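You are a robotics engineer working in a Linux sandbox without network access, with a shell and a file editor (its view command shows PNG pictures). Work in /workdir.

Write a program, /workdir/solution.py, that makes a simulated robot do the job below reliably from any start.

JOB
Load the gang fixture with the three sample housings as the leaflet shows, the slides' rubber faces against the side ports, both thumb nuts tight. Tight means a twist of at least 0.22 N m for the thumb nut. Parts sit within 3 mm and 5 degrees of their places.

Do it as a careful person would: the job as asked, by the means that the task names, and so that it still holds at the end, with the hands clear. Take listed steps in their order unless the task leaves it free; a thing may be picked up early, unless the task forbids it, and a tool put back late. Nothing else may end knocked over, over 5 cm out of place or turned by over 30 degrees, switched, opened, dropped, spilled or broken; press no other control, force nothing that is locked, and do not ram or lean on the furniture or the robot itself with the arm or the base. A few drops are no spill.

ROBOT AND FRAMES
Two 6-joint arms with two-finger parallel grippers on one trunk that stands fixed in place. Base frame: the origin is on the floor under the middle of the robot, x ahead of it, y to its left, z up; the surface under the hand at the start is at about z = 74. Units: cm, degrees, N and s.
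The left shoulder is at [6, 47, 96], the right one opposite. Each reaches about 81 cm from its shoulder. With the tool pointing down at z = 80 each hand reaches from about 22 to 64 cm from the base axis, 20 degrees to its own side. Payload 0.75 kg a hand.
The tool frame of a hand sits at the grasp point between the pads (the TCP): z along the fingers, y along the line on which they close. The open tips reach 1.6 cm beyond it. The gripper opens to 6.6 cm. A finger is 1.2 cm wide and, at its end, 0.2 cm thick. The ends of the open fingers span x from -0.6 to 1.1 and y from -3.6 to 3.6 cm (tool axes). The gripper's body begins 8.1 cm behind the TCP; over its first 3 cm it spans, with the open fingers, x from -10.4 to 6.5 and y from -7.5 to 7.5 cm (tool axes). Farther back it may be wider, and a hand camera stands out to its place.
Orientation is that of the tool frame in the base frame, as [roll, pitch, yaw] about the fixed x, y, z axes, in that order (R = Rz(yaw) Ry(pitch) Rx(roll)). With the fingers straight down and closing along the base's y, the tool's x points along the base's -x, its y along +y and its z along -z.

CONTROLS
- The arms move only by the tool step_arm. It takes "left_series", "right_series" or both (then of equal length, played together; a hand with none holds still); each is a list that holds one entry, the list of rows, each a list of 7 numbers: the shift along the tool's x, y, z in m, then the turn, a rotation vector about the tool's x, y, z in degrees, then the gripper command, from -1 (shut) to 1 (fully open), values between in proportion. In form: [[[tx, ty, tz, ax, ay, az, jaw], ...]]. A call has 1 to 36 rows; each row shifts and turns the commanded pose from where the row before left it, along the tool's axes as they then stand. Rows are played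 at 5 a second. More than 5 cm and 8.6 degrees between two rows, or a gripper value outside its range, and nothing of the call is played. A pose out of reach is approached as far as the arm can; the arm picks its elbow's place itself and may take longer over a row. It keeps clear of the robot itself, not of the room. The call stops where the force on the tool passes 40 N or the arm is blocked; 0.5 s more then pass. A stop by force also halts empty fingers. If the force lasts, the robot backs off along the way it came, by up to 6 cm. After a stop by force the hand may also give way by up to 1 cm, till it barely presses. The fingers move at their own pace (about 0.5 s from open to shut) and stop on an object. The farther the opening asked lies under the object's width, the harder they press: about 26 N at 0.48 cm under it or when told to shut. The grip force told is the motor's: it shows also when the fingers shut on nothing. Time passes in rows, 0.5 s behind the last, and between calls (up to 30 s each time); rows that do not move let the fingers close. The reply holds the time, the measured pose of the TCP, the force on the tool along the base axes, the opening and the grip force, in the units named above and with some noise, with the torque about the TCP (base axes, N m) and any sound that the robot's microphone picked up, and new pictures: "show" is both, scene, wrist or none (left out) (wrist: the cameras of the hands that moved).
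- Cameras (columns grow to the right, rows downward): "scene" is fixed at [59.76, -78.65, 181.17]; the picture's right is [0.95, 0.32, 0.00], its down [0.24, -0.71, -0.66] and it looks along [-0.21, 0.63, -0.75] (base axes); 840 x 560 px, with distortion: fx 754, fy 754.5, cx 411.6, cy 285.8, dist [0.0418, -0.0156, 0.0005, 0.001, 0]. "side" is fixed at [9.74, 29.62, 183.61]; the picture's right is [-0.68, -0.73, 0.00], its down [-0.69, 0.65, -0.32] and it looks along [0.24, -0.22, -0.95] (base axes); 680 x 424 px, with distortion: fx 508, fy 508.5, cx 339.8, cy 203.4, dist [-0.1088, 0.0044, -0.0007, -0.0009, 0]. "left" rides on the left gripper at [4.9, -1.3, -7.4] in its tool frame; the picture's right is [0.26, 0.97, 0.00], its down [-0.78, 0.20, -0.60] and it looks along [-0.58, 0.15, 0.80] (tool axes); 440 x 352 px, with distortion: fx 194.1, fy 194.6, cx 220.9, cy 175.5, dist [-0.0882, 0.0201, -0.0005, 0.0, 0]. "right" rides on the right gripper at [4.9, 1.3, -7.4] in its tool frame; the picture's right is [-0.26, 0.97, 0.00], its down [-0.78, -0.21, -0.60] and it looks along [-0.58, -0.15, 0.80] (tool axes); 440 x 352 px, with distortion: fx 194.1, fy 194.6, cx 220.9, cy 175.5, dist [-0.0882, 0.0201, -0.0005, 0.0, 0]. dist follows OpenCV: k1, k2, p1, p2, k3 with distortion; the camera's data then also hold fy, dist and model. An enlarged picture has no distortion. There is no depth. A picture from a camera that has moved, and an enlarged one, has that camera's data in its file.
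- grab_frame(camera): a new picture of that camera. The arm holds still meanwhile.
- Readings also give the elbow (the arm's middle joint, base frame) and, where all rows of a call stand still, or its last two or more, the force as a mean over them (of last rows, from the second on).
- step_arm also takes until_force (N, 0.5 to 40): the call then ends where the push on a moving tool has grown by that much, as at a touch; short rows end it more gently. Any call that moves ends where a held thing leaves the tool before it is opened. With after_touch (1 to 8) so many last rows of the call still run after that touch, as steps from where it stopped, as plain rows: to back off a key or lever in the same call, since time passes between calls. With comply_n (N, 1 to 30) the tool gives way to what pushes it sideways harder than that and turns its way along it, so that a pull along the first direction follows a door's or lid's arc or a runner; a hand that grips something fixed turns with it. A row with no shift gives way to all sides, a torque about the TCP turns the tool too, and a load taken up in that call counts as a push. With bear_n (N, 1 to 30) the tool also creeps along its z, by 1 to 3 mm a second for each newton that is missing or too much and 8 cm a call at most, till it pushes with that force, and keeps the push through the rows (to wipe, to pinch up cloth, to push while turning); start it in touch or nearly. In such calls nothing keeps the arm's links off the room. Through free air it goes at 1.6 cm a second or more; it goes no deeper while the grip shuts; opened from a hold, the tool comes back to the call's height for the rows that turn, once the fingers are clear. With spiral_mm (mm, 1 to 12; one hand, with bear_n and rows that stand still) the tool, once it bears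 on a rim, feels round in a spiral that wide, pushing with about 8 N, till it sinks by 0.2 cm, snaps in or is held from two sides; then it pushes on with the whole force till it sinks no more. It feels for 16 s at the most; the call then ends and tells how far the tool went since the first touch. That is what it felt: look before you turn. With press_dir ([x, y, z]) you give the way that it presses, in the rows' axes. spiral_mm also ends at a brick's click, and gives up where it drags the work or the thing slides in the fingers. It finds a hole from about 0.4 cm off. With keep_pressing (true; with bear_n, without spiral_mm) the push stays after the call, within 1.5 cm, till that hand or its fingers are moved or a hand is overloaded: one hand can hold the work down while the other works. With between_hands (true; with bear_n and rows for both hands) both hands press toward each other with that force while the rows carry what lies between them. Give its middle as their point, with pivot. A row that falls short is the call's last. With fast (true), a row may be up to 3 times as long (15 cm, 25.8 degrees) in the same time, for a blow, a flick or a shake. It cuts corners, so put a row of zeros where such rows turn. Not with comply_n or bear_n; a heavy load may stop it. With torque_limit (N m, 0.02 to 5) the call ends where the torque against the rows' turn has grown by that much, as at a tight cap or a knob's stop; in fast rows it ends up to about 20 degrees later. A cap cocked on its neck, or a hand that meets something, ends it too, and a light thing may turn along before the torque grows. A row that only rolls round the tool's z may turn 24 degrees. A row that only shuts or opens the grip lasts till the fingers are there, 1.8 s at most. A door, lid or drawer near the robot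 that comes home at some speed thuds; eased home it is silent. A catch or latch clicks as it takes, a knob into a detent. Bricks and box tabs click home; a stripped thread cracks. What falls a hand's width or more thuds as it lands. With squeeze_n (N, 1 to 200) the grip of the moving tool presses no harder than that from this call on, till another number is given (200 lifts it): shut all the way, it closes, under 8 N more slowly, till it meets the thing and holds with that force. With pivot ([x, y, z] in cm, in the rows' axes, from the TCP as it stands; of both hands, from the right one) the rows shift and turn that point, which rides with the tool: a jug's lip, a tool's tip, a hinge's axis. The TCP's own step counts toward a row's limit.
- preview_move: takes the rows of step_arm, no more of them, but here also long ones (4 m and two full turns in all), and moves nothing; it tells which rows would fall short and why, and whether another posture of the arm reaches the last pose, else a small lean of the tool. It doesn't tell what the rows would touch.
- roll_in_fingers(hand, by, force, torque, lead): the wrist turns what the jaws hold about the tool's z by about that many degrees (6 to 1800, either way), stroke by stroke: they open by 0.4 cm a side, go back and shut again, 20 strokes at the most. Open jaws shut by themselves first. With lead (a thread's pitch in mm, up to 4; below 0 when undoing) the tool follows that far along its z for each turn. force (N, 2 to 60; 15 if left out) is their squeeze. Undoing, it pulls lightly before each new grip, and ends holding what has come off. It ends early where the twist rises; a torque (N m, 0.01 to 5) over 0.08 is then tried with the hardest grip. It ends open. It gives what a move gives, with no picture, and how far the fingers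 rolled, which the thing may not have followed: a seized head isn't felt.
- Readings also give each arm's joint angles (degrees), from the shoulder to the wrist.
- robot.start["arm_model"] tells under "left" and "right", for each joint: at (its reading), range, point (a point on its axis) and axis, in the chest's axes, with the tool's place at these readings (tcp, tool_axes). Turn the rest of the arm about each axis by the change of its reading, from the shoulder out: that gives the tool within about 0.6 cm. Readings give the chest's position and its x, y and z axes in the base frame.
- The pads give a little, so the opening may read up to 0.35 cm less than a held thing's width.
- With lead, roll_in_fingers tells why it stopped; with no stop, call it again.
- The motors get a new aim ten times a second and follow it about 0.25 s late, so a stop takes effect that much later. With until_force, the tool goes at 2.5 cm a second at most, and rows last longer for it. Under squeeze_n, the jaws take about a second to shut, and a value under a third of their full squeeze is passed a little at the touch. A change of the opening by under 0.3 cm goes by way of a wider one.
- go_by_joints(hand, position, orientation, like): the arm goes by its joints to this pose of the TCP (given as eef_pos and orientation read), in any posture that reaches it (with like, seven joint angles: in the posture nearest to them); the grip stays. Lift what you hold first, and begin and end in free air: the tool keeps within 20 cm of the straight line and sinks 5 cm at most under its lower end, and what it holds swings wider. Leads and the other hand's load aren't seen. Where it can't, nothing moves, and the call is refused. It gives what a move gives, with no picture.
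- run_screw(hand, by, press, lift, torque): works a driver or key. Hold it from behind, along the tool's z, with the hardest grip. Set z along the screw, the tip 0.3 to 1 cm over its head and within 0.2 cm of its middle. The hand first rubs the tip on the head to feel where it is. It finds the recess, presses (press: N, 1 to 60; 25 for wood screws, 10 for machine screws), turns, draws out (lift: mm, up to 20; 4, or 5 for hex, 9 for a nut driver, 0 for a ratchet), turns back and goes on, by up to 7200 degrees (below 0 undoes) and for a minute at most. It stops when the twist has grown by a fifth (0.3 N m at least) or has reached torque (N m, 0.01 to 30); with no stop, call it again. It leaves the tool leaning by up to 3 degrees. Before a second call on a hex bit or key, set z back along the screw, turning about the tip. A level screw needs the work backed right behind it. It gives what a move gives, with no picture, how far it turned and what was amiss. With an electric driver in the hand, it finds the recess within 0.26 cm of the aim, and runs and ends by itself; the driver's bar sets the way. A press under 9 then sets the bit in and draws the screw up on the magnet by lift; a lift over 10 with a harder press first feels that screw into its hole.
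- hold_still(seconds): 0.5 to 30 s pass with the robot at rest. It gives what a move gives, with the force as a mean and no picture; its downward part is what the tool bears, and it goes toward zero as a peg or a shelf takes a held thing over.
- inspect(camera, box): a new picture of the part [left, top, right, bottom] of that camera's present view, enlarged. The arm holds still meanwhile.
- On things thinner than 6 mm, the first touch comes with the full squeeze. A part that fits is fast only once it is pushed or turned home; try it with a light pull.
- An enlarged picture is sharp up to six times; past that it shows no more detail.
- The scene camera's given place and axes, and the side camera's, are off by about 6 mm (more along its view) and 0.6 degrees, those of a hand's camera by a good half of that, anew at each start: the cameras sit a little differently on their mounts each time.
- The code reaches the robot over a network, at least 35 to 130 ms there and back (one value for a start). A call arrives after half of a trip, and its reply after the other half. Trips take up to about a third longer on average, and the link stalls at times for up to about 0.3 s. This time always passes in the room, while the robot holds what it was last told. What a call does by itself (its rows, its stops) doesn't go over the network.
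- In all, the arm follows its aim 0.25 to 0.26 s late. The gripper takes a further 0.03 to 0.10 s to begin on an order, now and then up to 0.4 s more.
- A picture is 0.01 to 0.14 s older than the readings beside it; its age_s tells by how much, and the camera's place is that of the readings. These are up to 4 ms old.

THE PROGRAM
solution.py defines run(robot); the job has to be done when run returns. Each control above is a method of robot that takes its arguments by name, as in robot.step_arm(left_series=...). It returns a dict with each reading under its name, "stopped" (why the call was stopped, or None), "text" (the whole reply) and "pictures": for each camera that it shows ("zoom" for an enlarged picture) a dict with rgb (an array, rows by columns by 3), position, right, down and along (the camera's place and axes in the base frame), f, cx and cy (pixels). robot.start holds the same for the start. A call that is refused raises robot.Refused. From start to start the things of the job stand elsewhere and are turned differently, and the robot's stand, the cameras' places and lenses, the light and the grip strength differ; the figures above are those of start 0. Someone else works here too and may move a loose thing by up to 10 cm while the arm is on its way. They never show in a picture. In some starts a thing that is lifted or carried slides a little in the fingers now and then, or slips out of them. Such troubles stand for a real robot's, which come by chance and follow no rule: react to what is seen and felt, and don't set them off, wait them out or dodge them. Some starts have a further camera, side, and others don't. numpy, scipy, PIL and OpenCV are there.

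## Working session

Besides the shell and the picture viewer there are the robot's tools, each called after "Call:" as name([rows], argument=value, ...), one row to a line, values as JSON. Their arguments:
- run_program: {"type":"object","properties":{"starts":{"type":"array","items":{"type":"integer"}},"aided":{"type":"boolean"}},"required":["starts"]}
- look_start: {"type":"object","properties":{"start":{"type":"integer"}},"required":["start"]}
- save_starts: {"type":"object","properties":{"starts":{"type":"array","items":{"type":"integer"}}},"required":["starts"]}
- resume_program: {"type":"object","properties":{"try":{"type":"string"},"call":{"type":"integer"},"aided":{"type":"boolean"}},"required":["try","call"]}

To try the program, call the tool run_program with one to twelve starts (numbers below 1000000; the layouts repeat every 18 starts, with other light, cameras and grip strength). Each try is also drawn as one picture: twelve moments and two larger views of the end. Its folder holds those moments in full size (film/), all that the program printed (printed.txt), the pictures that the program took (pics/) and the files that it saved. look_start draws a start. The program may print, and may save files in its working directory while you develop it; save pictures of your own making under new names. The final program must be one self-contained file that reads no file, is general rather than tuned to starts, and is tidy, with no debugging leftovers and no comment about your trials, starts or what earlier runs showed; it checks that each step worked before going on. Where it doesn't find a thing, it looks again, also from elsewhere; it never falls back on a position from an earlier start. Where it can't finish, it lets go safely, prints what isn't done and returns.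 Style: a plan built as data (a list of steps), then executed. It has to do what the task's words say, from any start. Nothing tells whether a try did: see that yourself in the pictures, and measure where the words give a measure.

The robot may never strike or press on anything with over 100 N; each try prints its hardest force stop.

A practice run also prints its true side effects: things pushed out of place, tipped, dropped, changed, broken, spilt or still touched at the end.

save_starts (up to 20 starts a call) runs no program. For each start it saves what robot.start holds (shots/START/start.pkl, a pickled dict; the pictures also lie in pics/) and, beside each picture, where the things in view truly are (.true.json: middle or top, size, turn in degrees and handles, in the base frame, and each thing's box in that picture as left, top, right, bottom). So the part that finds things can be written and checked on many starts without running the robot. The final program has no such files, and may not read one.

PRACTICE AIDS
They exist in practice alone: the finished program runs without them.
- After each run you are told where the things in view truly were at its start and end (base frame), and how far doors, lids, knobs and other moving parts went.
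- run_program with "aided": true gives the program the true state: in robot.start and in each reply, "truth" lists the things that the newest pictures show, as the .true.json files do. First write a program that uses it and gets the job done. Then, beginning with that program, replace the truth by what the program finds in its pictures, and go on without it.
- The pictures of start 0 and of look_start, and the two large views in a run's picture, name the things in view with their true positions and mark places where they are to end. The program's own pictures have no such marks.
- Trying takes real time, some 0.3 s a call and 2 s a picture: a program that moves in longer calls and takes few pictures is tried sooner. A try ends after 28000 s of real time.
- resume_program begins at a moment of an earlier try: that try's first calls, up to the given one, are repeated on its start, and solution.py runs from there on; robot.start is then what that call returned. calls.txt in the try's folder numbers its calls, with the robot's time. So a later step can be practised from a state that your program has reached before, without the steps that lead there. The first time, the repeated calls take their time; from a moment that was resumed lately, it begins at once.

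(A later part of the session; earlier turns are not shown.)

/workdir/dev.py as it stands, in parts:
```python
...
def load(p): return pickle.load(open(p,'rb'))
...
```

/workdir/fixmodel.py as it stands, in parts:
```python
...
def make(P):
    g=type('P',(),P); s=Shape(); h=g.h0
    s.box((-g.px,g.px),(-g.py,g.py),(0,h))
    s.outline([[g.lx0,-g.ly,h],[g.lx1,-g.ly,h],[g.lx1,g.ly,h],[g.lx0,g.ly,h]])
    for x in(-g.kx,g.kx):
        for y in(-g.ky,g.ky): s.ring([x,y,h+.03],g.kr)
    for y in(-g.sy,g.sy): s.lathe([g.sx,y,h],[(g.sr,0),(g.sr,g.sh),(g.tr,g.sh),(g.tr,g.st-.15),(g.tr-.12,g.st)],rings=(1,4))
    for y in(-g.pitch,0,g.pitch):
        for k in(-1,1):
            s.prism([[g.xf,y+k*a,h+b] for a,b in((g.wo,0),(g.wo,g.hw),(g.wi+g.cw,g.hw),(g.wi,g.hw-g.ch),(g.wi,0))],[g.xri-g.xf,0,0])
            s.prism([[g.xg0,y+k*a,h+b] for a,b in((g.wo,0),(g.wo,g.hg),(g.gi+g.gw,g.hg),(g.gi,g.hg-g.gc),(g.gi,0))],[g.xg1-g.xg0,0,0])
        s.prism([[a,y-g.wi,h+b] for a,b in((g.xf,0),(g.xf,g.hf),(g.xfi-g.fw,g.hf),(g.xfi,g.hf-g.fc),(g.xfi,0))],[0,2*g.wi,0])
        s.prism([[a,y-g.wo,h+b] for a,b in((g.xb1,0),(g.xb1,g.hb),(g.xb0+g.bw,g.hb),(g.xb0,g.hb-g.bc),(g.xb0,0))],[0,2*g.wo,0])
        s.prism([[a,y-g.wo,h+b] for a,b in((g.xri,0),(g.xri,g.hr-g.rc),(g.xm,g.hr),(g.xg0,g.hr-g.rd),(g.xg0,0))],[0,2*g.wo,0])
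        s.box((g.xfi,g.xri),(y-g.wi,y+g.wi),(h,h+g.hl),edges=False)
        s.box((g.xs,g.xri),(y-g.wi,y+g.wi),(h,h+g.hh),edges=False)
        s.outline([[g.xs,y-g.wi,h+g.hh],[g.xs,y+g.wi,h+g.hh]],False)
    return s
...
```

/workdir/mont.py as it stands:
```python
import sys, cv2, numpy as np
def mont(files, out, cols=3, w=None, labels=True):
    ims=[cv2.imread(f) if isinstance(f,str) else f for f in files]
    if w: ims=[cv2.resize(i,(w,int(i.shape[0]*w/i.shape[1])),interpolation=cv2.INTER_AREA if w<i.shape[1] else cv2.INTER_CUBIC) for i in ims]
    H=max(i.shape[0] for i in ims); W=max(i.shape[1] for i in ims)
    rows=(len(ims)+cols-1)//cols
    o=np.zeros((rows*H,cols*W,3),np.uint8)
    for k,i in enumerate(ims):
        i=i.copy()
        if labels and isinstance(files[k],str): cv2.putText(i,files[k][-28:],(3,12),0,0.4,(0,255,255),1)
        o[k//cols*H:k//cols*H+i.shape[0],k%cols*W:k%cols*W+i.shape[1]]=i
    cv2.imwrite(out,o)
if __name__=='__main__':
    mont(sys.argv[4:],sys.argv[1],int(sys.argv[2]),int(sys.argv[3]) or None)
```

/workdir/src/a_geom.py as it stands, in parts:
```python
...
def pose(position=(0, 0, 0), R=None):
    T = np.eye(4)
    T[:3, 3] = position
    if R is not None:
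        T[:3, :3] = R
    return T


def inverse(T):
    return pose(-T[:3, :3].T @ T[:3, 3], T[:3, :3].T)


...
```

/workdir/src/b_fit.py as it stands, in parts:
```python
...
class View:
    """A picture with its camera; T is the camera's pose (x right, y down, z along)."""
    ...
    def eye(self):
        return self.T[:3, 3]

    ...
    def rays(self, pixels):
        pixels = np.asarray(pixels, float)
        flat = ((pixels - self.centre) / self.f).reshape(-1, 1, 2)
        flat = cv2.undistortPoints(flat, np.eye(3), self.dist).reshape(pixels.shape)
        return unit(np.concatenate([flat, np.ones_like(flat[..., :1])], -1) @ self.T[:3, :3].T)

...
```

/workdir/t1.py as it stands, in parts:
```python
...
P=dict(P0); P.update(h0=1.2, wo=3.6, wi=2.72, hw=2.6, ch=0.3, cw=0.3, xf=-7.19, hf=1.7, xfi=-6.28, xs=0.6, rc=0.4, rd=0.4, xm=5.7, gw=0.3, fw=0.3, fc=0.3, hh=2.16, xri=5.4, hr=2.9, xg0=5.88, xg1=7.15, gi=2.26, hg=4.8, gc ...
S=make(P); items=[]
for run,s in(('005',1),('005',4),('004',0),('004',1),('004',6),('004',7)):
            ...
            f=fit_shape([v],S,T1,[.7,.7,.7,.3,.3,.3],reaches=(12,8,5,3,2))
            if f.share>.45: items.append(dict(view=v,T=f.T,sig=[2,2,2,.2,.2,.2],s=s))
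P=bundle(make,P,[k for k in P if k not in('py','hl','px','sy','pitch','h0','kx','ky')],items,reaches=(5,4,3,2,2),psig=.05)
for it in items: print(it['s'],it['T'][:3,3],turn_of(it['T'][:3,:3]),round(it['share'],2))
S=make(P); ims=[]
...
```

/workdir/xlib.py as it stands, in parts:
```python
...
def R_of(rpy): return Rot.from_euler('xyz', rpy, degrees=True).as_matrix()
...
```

View /workdir/tmp/a.png

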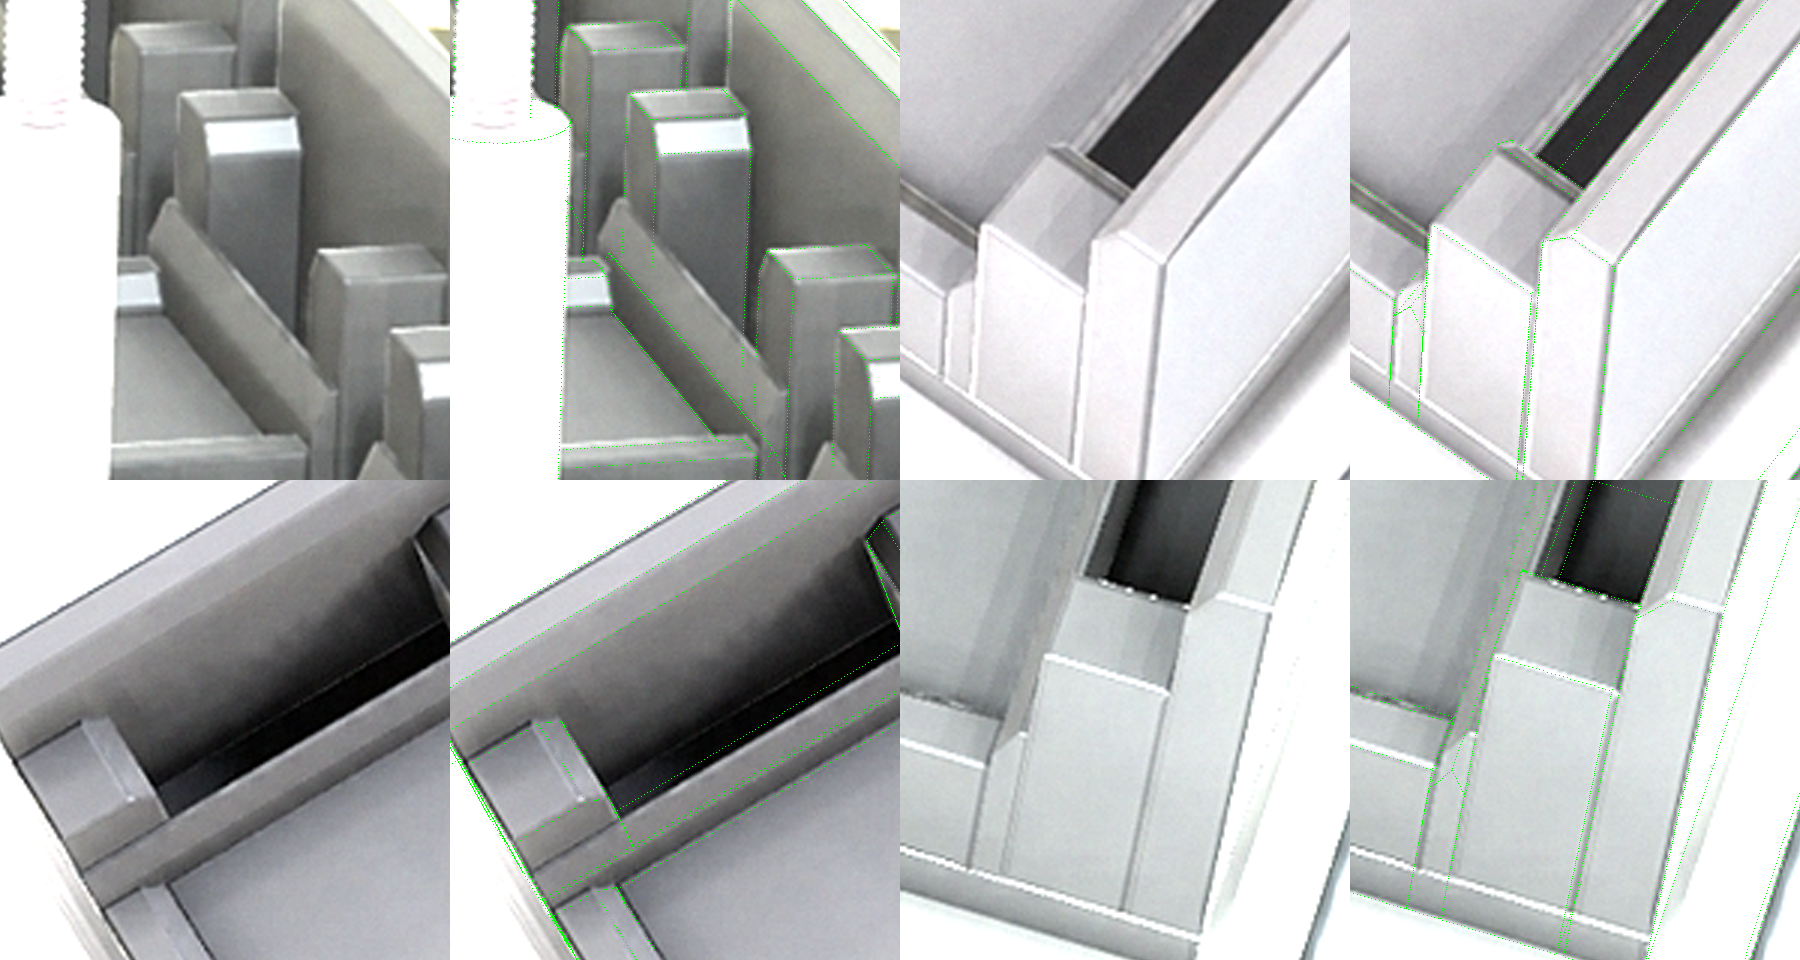

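```bash
cd /workdir; python3 - <<'EOF'
s=open('fixmodel.py').read()
s=s.replace("(g.xg0,g.hr-g.rd),","(g.xg0,g.hr),").replace("[g.xg1-g.xg0,0,0]","[g.xb0-g.xg0,0,0]")
open('fixmodel.py','w').write(s)
s=open('t1.py').read()
s=s.replace("S=make(P); items=[]","P.update(wo=3.605, wi=2.719, hw=2.553, ch=0.285, cw=0.272, xf=-7.142, hf=1.623, xfi=-6.274, xs=0.668, rc=0.5, xm=5.9, gw=0.277, fw=0.315, fc=0.362, hh=2.128, xri=5.608, hr=3.35, xg0=5.980, gi=2.253, hg=4.762, gc=0.365, xb0=7.263, xb1=8.083, hb=6.518, bc=0.491, bw=0.308, sx=-1.039, sh=10.976, st=13.275, sr=0.798, tr=0.395, lx0=-8.794, lx1=-7.469, ly=5.524, kr=0.441,hl=.6)\nS=make(P); items=[]").replace(">.45",">.55").replace("[2,2,2,.2,.2,.2]","[2,2,2,.5,.5,.5]").replace("'kx','ky'","'kx','ky','rd','xg1'")
s=s[:s.index("for it in items: print")]
open('t1.py','w').write(s)
EOF
python3 t1.py; python3 - <<'EOF'
from dev import *
ims=[]
for s in (0,6):
    for l in load(f'runs/004_start{s}/log.pkl'):
        if l['kind']=='pic' and l['tag']=='fingers':
            ims.append((255*(l['pic']['rgb']/255.)**.5).astype(np.uint8)[...,::-1].copy())
mont(ims,'tmp/a.png',4)
l=[l for l in load(f'runs/004_start0/log.pkl') if l['kind']=='pic' and l['tag']=='view']
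mont([(255*(x['pic']['rgb']/255.)**.5).astype(np.uint8)[...,::-1].copy() for x in (l[3],l[25])],'tmp/b.png',2,880)
EOF
```

```text
5 0.7778722759243489
4 0.7832451445409944
3 0.7872190471546889
2 0.7814586409986897
2 0.7802820942901736
wo=3.606, wi=2.719, hw=2.547, ch=0.284, cw=0.274, xf=-7.136, hf=1.623, xfi=-6.267, xs=0.676, rc=0.545, xm=5.998, gw=0.275, fw=0.315, fc=0.367, hh=2.135, xri=5.678, hr=3.385, xg0=5.992, gi=2.255, hg=4.750, gc=0.359, xb0=7.272, xb1=8.090, hb=6.529, bc=0.489, bw=0.308, sx=-1.031, sh=10.975, st=13.279, sr=0.799, tr=0.396, lx0=-8.789, lx1=-7.464, ly=5.528, kr=0.427
```

View /workdir/tmp/a.png

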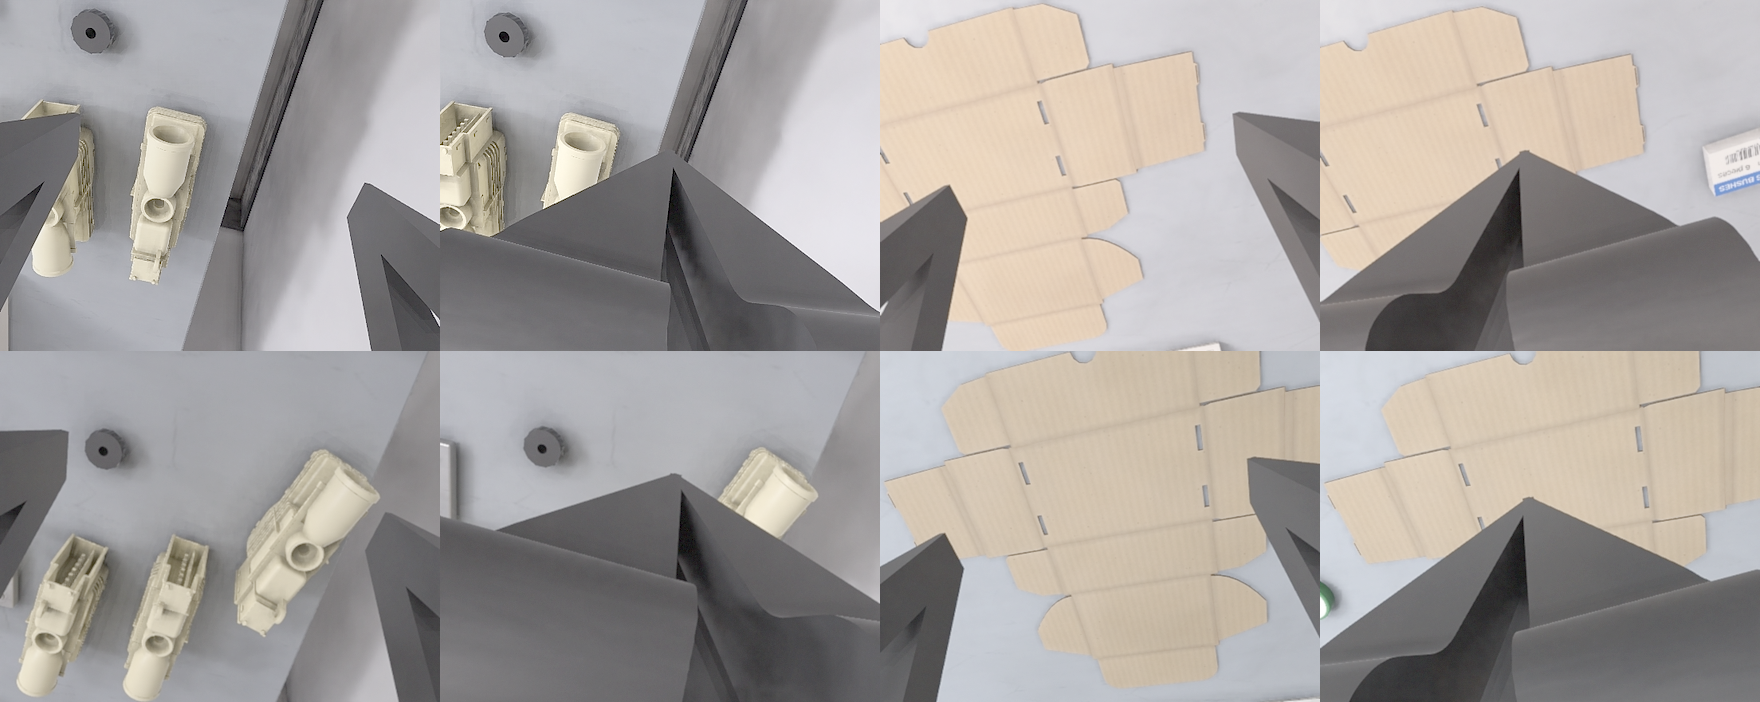

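View /workdir/tmp/b.png

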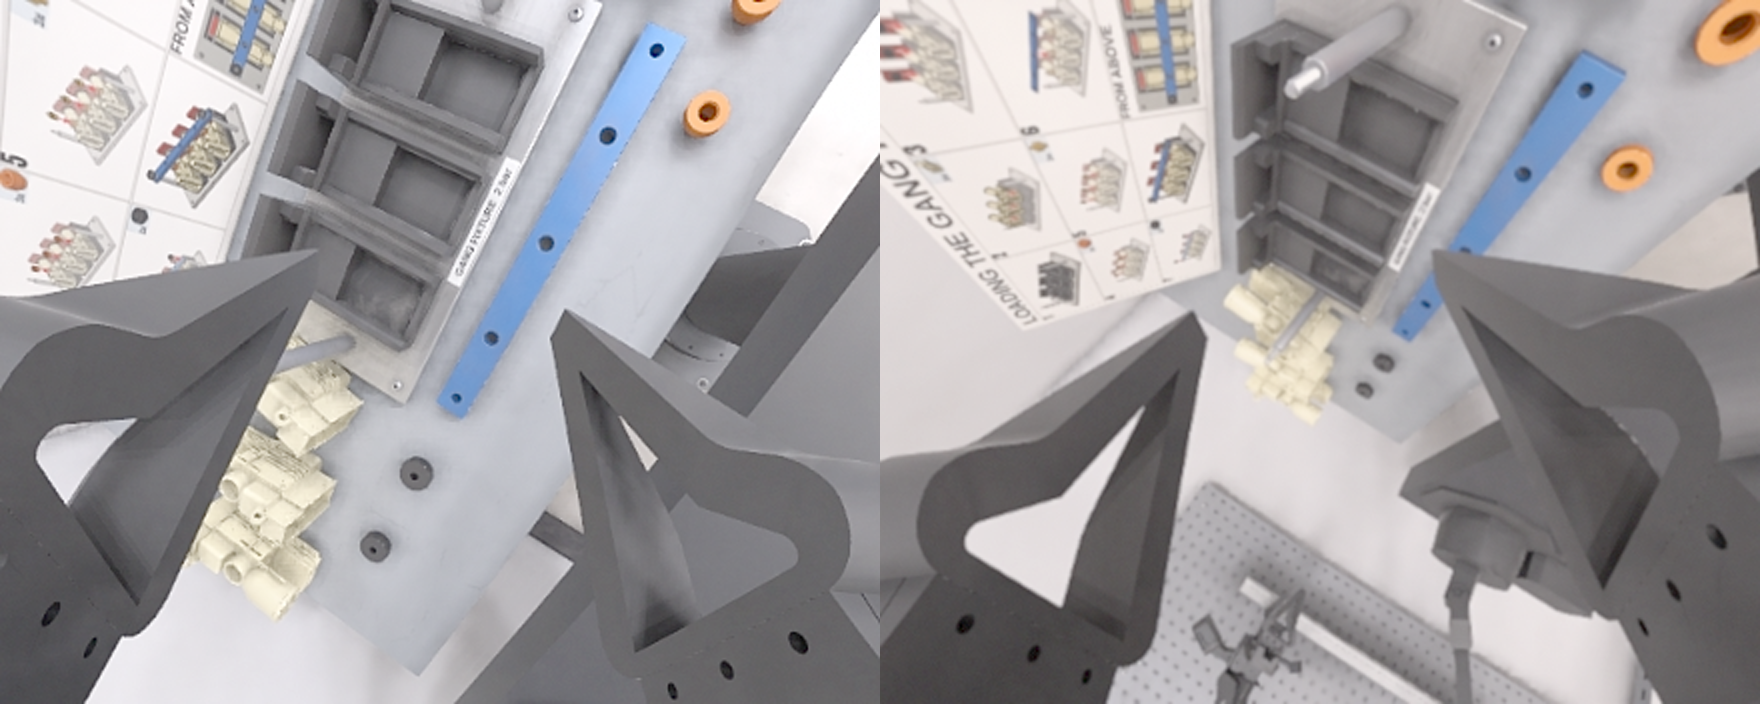

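```bash
cd /workdir
cat > t2.py <<'EOF'
from dev import *
from xlib import R_of
l=[l for l in load(f'runs/004_start0/log.pkl') if l['kind']=='pic' and l['tag']=='view']
def toolview(x):
    v=View(x['pic']); s=x['side']; v.T=inverse(pose(x['r'][s+'_eef_pos'],R_of(x['r'][s+'_orientation'])))@v.T; return v
v=toolview(l[3]); print(v.T)
def ony(v,px,y):
    r=v.rays(np.array(px)/2-.25); return v.eye+r*(y-v.eye[1])/r[1]
for px in ((566,311),(551,340),(607,670),(581,372),(635,652)): print('R',ony(v,px,3.3))
for px in ((313,249),(319,272),(160,610),(291,303),(140,605)): print('L',ony(v,px,-3.3))
v=toolview(l[25]); print(v.T)
for px in ((1193,311),(1207,340),(1145,650)): print('L',ony(v,np.array(px)-[880,0],-3.3))
for px in ((1438,251),(1433,275),(1590,605)): print('R',ony(v,np.array(px)-[880,0],3.3))
# triangulate ridge: mirror trick
v=toolview(l[3])
def tri(a,b):
    ra=v.rays(np.array(a)/2-.25); rb=v.rays(np.array(b)/2-.25)*[1,-1,1]; ea=v.eye; eb=v.eye*[1,-1,1]
    t=np.linalg.lstsq(np.c_[ra,-rb],eb-ea,rcond=None)[0]; return ea+t[0]*ra,eb+t[1]*rb
print(tri((715,432),(80,327)),tri((581,372),(291,303)),tri((635,652),(140,605)),tri((795,555),(37,455)),tri((566,311),(313,249)),tri((551,340),(319,272)))
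EOF
python3 t2.py
```

```text
[[ 0.25 -0.78 -0.58  4.86]
 [ 0.97  0.2   0.15 -1.21]
 [-0.   -0.6   0.8  -7.36]
 [ 0.    0.    0.    1.  ]]
R [0.66 3.3  1.4 ]
R [-0.3  3.3  1.4]
R [-1.79  3.3  -5.75]
R [ 0.25  3.3  -0.63]
R [-0.97  3.3  -5.71]
L [ 0.65 -3.3   1.5 ]
L [-0.4  -3.3   2.39]
L [-1.23 -3.3  -5.66]
L [ 0.07 -3.3  -0.12]
L [-0.56 -3.3  -5.83]
[[-0.26 -0.78 -0.58  4.81]
 [ 0.97 -0.21 -0.15  1.31]
 [-0.   -0.6   0.8  -7.43]
 [ 0.    0.    0.    1.  ]]
L [ 0.65 -3.3   1.32]
L [-0.26 -3.3   1.25]
L [-1.52 -3.3  -5.62]
R [0.16 3.3  2.38]
R [-1.11  3.3   3.49]
R [-1.42  3.3  -5.62]
(array([ 0.27,  6.28, -1.84]), array([ 0.02,  6.34, -2.14])) (array([ 0.49,  3.07, -0.98]), array([ 0.59,  3.07, -0.91])) (array([-1.37,  3.61, -5.6 ]), array([-1.37,  3.61, -5.6 ])) (array([ 1.76,  3.75, -5.5 ]), array([ 1.72,  3.76, -5.56])) (array([0.69, 3.26, 1.33]), array([0.73, 3.26, 1.35])) (array([0.15, 2.91, 0.63]), array([0.46, 2.96, 0.79]))
```

```bash
cd /workdir; ls; wc -l src/* dev.py xlib.py fixmodel.py
```

```text
dev.py
fixmodel.py
mont.py
pics
runs
shots
solution.py
src
start0
t1.py
t2.py
tab.py
tmp
vis.py
x1.py
x2.py
x3.py
xlib.py
   87 src/a_geom.py
  259 src/b_fit.py
   46 dev.py
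   63 xlib.py
   36 fixmodel.py
  491 total
```

```bash
cd /workdir; cat src/a_geom.py src/b_fit.py
```

```text
import cv2
import numpy as np
from scipy.optimize import least_squares
from scipy.spatial import ConvexHull
from scipy.spatial.transform import Rotation

# ---------------------------------------------------------------- geometry

TABLE_Z = 74.0
UP = np.array([0.0, 0.0, 1.0])


def turn(vector):
    """Rotation matrix of a rotation vector in degrees."""
    return cv2.Rodrigues(np.radians(np.asarray(vector, float)))[0]


def turn_of(R):
    """Rotation vector, in degrees, of a rotation matrix."""
    return Rotation.from_matrix(R).as_rotvec(degrees=True)


def rot_x(angle):
    c, s = np.cos(np.radians(angle)), np.sin(np.radians(angle))
    return np.array([[1, 0, 0], [0, c, -s], [0, s, c]])


def rot_y(angle):
    c, s = np.cos(np.radians(angle)), np.sin(np.radians(angle))
    return np.array([[c, 0, s], [0, 1, 0], [-s, 0, c]])


def rot_z(angle):
    c, s = np.cos(np.radians(angle)), np.sin(np.radians(angle))
    return np.array([[c, -s, 0], [s, c, 0], [0, 0, 1]])


def pose(position=(0, 0, 0), R=None):
    T = np.eye(4)
    T[:3, 3] = position
    if R is not None:
        T[:3, :3] = R
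    return T


def inverse(T):
    return pose(-T[:3, :3].T @ T[:3, 3], T[:3, :3].T)


def apply(T, points):
    return np.asarray(points, float) @ T[:3, :3].T + T[:3, 3]


def shifted(T, shift):
    return pose(T[:3, 3] + shift, T[:3, :3])


def twisted(T, twist, centre):
    """T turned about centre by twist[3:] (degrees), then shifted by twist[:3]."""
    R = turn(twist[3:])
    return pose(R @ (T[:3, 3] - centre) + centre + twist[:3], R @ T[:3, :3])


def unit(v):
    v = np.asarray(v, float)
    return v / np.maximum(np.linalg.norm(v, axis=-1, keepdims=True), 1e-9)


def norm(v):
    return float(np.linalg.norm(v))


def heading(v):
    return float(np.degrees(np.arctan2(v[1], v[0])))


def wrap(angle):
    return (angle + 180.0) % 360.0 - 180.0


def angle_between(a, b):
    return float(np.degrees(np.arccos(np.clip(unit(a) @ unit(b), -1, 1))))


def align(a, b):
    """The smallest rotation that takes direction a to direction b."""
    return turn(unit(np.cross(a, b)) * angle_between(a, b))


# ---------------------------------------------------------------- pictures and model fitting

class View:
    """A picture with its camera; T is the camera's pose (x right, y down, z along)."""

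    def __init__(self, picture):
        u, _, vt = np.linalg.svd(np.array([picture["right"], picture["down"], picture["along"]], float).T)
        self.T = pose(picture["position"], u @ vt)
        self.rgb = np.asarray(picture["rgb"])
        self.size = np.array(self.rgb.shape[1::-1])
        self.f = np.array([picture["f"], picture.get("fy", picture["f"])], float)
        self.centre = np.array([picture["cx"], picture["cy"]], float) - PIXEL_ORIGIN
        self.dist = np.array(picture.get("dist", [0] * 5), float)
        self.blockers = []
        self._slopes = {}

    @property
    def eye(self):
        return self.T[:3, 3]

    def project(self, points):
        c = (np.asarray(points, float) - self.eye) @ self.T[:3, :3]
        depth = np.maximum(c[..., 2], 1e-3)
        x, y = c[..., 0] / depth, c[..., 1] / depth
        k1, k2, p1, p2, k3 = self.dist
        r = np.minimum(x * x + y * y, 4.0)
        g = 1 + r * (k1 + r * (k2 + r * k3))
        flat = np.stack([x * g + 2 * p1 * x * y + p2 * (r + 2 * x * x),
                         y * g + p1 * (r + 2 * y * y) + 2 * p2 * x * y], -1)
        return flat * self.f + self.centre

    def inside(self, pixels, margin=0):
        return ((pixels >= margin) & (pixels <= self.size - 1 - margin)).all(-1)

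    def rays(self, pixels):
        pixels = np.asarray(pixels, float)
        flat = ((pixels - self.centre) / self.f).reshape(-1, 1, 2)
        flat = cv2.undistortPoints(flat, np.eye(3), self.dist).reshape(pixels.shape)
        return unit(np.concatenate([flat, np.ones_like(flat[..., :1])], -1) @ self.T[:3, :3].T)

    def on_level(self, pixels, z):
        rays = self.rays(pixels)
        return self.eye + rays * (z - self.eye[2]) / np.minimum(rays[..., 2:], -1e-3)

    def sees(self, points, margin=2):
        points = np.atleast_2d(points)
        return self.inside(self.project(points), margin) & ~hidden(self.eye, points, self.blockers)

    def slopes(self, blur):
        """Gradients of the picture's logarithm, and their noise level."""
        if blur not in self._slopes:
            image = cv2.GaussianBlur(np.log(self.rgb.astype(np.float32) + 18), (0, 0), blur)
            gx, gy = (cv2.Sobel(image, cv2.CV_32F, *d, ksize=3) / 8 for d in ((1, 0), (0, 1)))
            noise = np.percentile(np.sqrt((gx * gx + gy * gy).mean(-1)), 40)
            self._slopes[blur] = gx, gy, max(float(noise), 0.002)
        return self._slopes[blur]

    def contrast(self, pixels, normals, blur):
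        """Signed slopes of the three colours along the normals, in units of noise."""
        gx, gy, noise = self.slopes(blur)
        return (sample(gx, pixels) * normals[..., :1] + sample(gy, pixels) * normals[..., 1:]) / noise


def sample(image, pixels):
    pixels = np.asarray(pixels, np.float32)
    grid = pixels.reshape(len(pixels), -1, 2)
    values = cv2.remap(image, grid[..., 0], grid[..., 1], cv2.INTER_LINEAR)
    return values.reshape(pixels.shape[:-1] + image.shape[2:])


def solid(corners):
    """The bounding planes of the convex body around some points."""
    return np.unique(ConvexHull(np.asarray(corners, float)).equations.round(5), axis=0)


def box_corners(x, y, z):
    return np.array([[a, b, c] for a in x for b in y for c in z], float)


def placed(solids, T):
    back = inverse(T)
    return [planes @ back for planes in solids]


def hidden(eye, points, solids, skin=0.02):
    """Which points lie behind one of the convex bodies as seen from the eye."""
    result = np.zeros(len(points), bool)
    rays = points - eye
    for planes in solids:
        start = planes[:, :3] @ eye + planes[:, 3] + skin
        rate = rays @ planes[:, :3].T
        at = -start / np.where(np.abs(rate) < 1e-9, 1e-9, rate)
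        enter = np.where(rate < -1e-9, at, 0).max(1)
        leave = np.where(rate >= -1e-9, at, 1).min(1)
        result |= enter < np.minimum(leave, 1)
    return result


class Shape:
    """Edges and bulk of a rigid thing in its own frame."""

    def __init__(self):
        self.lines, self.rings, self.cones, self.solids, self.hulls = [], [], [], [], []

    def body(self, corners):
        self.hulls.append(np.asarray(corners, float))
        self.solids.append(solid(corners))
        return self

    def outline(self, corners, closed=True):
        corners = np.asarray(corners, float)
        self.lines += list(zip(corners, np.roll(corners, -1, 0)))[:len(corners) - (not closed)]
        return self

    def prism(self, face, sweep, edges=True):
        face = np.asarray(face, float)
        if edges:
            self.outline(face).outline(face + sweep)
            self.lines += list(zip(face, face + sweep))
        return self.body(np.vstack([face, face + sweep]))

    def box(self, x, y, z, edges=True):
        face = [[x[0], y[0], z[0]], [x[1], y[0], z[0]], [x[1], y[1], z[0]], [x[0], y[1], z[0]]]
        return self.prism(face, UP * (z[1] - z[0]), edges)

    def ring(self, centre, radius, axis=UP):
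        self.rings.append((np.asarray(centre, float), radius, align(UP, axis)))
        return self

    def lathe(self, origin, profile, axis=UP, rings=True):
        """A turned body; profile lists (radius, height) from one end to the other."""
        origin, axis, R = np.asarray(origin, float), np.asarray(axis, float), align(UP, axis)
        around = np.radians(np.arange(0, 360, 20))
        circle = np.stack([np.cos(around), np.sin(around), 0 * around], 1) @ R.T
        for k, (radius, height) in enumerate(profile):
            if rings is True or k in (rings or ()):
                self.ring(origin + axis * height, radius, axis)
        for (r0, h0), (r1, h1) in zip(profile, profile[1:]):
            if h1 - h0 > 1e-3:
                self.cones.append((origin + axis * h0, r0, r1, h1 - h0, R))
                self.body(np.vstack([origin + axis * h0 + r0 * circle, origin + axis * h1 + r1 * circle]))
        return self

    def edges(self, eye, spacing):
        """Points on the edges and outlines, with their tangents."""
        lines = list(self.lines)
        for base, r0, r1, height, R in self.cones:
            e = R.T @ (eye - base)
            reach = (r0 + (r1 - r0) * e[2] / height) / max(np.hypot(e[0], e[1]), 1e-6)
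            for side in (-1, 1) if abs(reach) < 0.97 else ():
                a = np.arctan2(e[1], e[0]) + side * np.arccos(reach)
                out = R @ [np.cos(a), np.sin(a), 0]
                lines.append((base + r0 * out, base + r1 * out + R[:, 2] * height))
        points, tangents = [], []
        for a, b in lines:
            count = int(norm(b - a) / spacing)
            points.append(a + np.outer((np.arange(count) + 0.5) / max(count, 1), b - a))
            tangents.append(np.tile(unit(b - a), (count, 1)))
        for centre, radius, R in self.rings:
            a = np.linspace(0, 2 * np.pi, max(10, int(2 * np.pi * radius / spacing)), endpoint=False)
            points.append(centre + radius * np.stack([np.cos(a), np.sin(a), 0 * a], 1) @ R.T)
            tangents.append(np.stack([-np.sin(a), np.cos(a), 0 * a], 1) @ R.T)
        return np.vstack(points), np.vstack(tangents)

    def visible_edges(self, view, T, step=4.0):
        """Edge points (own frame) that the view shows, their pixels and picture normals."""
        eye = apply(inverse(T), view.eye)
        middle = np.vstack(self.hulls).mean(0)
        points, tangents = self.edges(eye, step * max(norm(eye - middle), 6.0) / view.f[0])
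        keep = view.inside(view.project(apply(T, points)), 3)
        points, tangents = points[keep], tangents[keep]
        keep = ~hidden(eye, points, self.solids) & ~hidden(view.eye, apply(T, points), view.blockers)
        points, tangents = points[keep], tangents[keep]
        pixels = view.project(apply(T, points))
        along = unit(view.project(apply(T, points + 0.01 * tangents)) - pixels)
        return points, pixels, along[:, ::-1] * [1, -1]


def edge_peaks(view, pixels, normals, reach, blur):
    """Offsets along the normals at which the picture has an edge, and the edges' strengths."""
    offsets = np.arange(-reach - 1, reach + 2, dtype=float)
    at = pixels[:, None] + offsets[:, None] * normals[:, None]
    along = normals[:, None, ::-1] * [1.3, -1.3]
    slope = sum(view.contrast(at + k * along, normals[:, None], blur) for k in (-1, 0, 1)) / 3
    size = np.sqrt((slope ** 2).mean(-1))
    left, mid, right = size[:, :-2], size[:, 1:-1], size[:, 2:]
    peak = (mid >= left) & (mid > right) & (mid > 1.8)
    fine = 0.5 * (left - right) / np.minimum(left - 2 * mid + right, -1e-6)
    return offsets[1:-1] + np.where(peak, fine, 0), np.where(peak, mid, 0)


class Fit:
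    """Result of fitting a shape: its pose, how sure that is, and the share of edges found."""

    def __init__(self, T, covariance, share, count):
        self.T, self.covariance, self.share, self.count = T, covariance, share, count


def fit_shape(views, shape, T0, spread, centre=None, reaches=(8, 5, 3, 2), start=None):
    """Move a shape from T0 till its edges lie on those of the pictures.

    spread gives the expected errors of T0 as a twist about centre: six deviations or a covariance.
    """
    centre = T0[:3, 3] if centre is None else centre
    spread = np.asarray(spread, float)
    prior = np.diag(spread ** -2.0) if spread.ndim == 1 else np.linalg.inv(spread)
    T = T0 if start is None else start
    twist = np.r_[np.zeros(3), turn_of(T[:3, :3] @ T0[:3, :3].T)]
    twist[:3] = T[:3, 3] - twisted(T0, twist, centre)[:3, 3]
    information, share, count = prior, 0.0, 0
    for reach in reaches:
        rows, offsets, strengths = [], [], []
        for view in views:
            points, pixels, normals = shape.visible_edges(view, T)
            if len(points) < 4:
                continue
            nudged = [view.project(apply(twisted(T0, twist + d, centre), points)) for d in 0.01 * np.eye(6)]
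            rows.append(np.stack([((p - pixels) * normals).sum(1) / 0.01 for p in nudged], 1))
            found = edge_peaks(view, pixels, normals, reach + 1, 1.0 if reach < 6 else 1.5)
            offsets.append(found[0])
            strengths.append(found[1])
        if not rows:
            return Fit(T0, np.linalg.inv(prior), 0.0, 0)
        J, offsets, strengths = np.vstack(rows), np.vstack(offsets), np.vstack(strengths)
        merit, step = strengths / (strengths + 5), np.zeros(6)
        for width in np.geomspace(0.6 * reach, 0.3 * reach, 4):
            miss = offsets - (J @ step)[:, None]
            weights = merit * np.exp(-0.5 * (miss / width) ** 2)
            best = np.arange(len(J)), weights.argmax(1)
            weight = weights[best] / (2.0 * width) ** 2
            information = prior + J.T @ (J * weight[:, None])
            step = np.linalg.solve(information, J.T @ (weight * offsets[best]) - prior @ twist)
        twist = twist + step
        T = twisted(T0, twist, centre)
        on_edge = (np.abs(miss[best]) < 1.1) & (strengths[best] > 2.5)
        share, count = float(on_edge.mean()), int(on_edge.sum())
    return Fit(T, np.linalg.inv(information), share, count)


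def best_shift(view, shape, T, reach):
    """The shift in the picture (pixels) that lays the most of a shape's edges on edges, and its score."""
    _, pixels, normals = shape.visible_edges(view, T)
    if len(pixels) < 8:
        return np.zeros(2), 0.0
    pick = slice(None, None, max(1, len(pixels) // 400))
    pixels, normals = pixels[pick], normals[pick]
    steps = np.arange(-reach, reach + 0.1, max(1.0, reach / 22))
    shifts = np.stack(np.meshgrid(steps, steps), -1).reshape(-1, 2)
    size = np.abs(view.contrast(pixels[:, None] + shifts, normals[:, None], 1.5)).mean(-1)
    score = (size / (size + 8)).mean(0)
    return shifts[score.argmax()], float(score.max())


def swung(view, T, shift):
    """T turned about the eye so that it moves by shift in the picture."""
    pixel = np.clip(view.project(T[:3, 3]), 0, view.size)
    return twisted(T, np.r_[0, 0, 0, turn_of(align(view.rays(pixel), view.rays(pixel + shift)))], view.eye)
```

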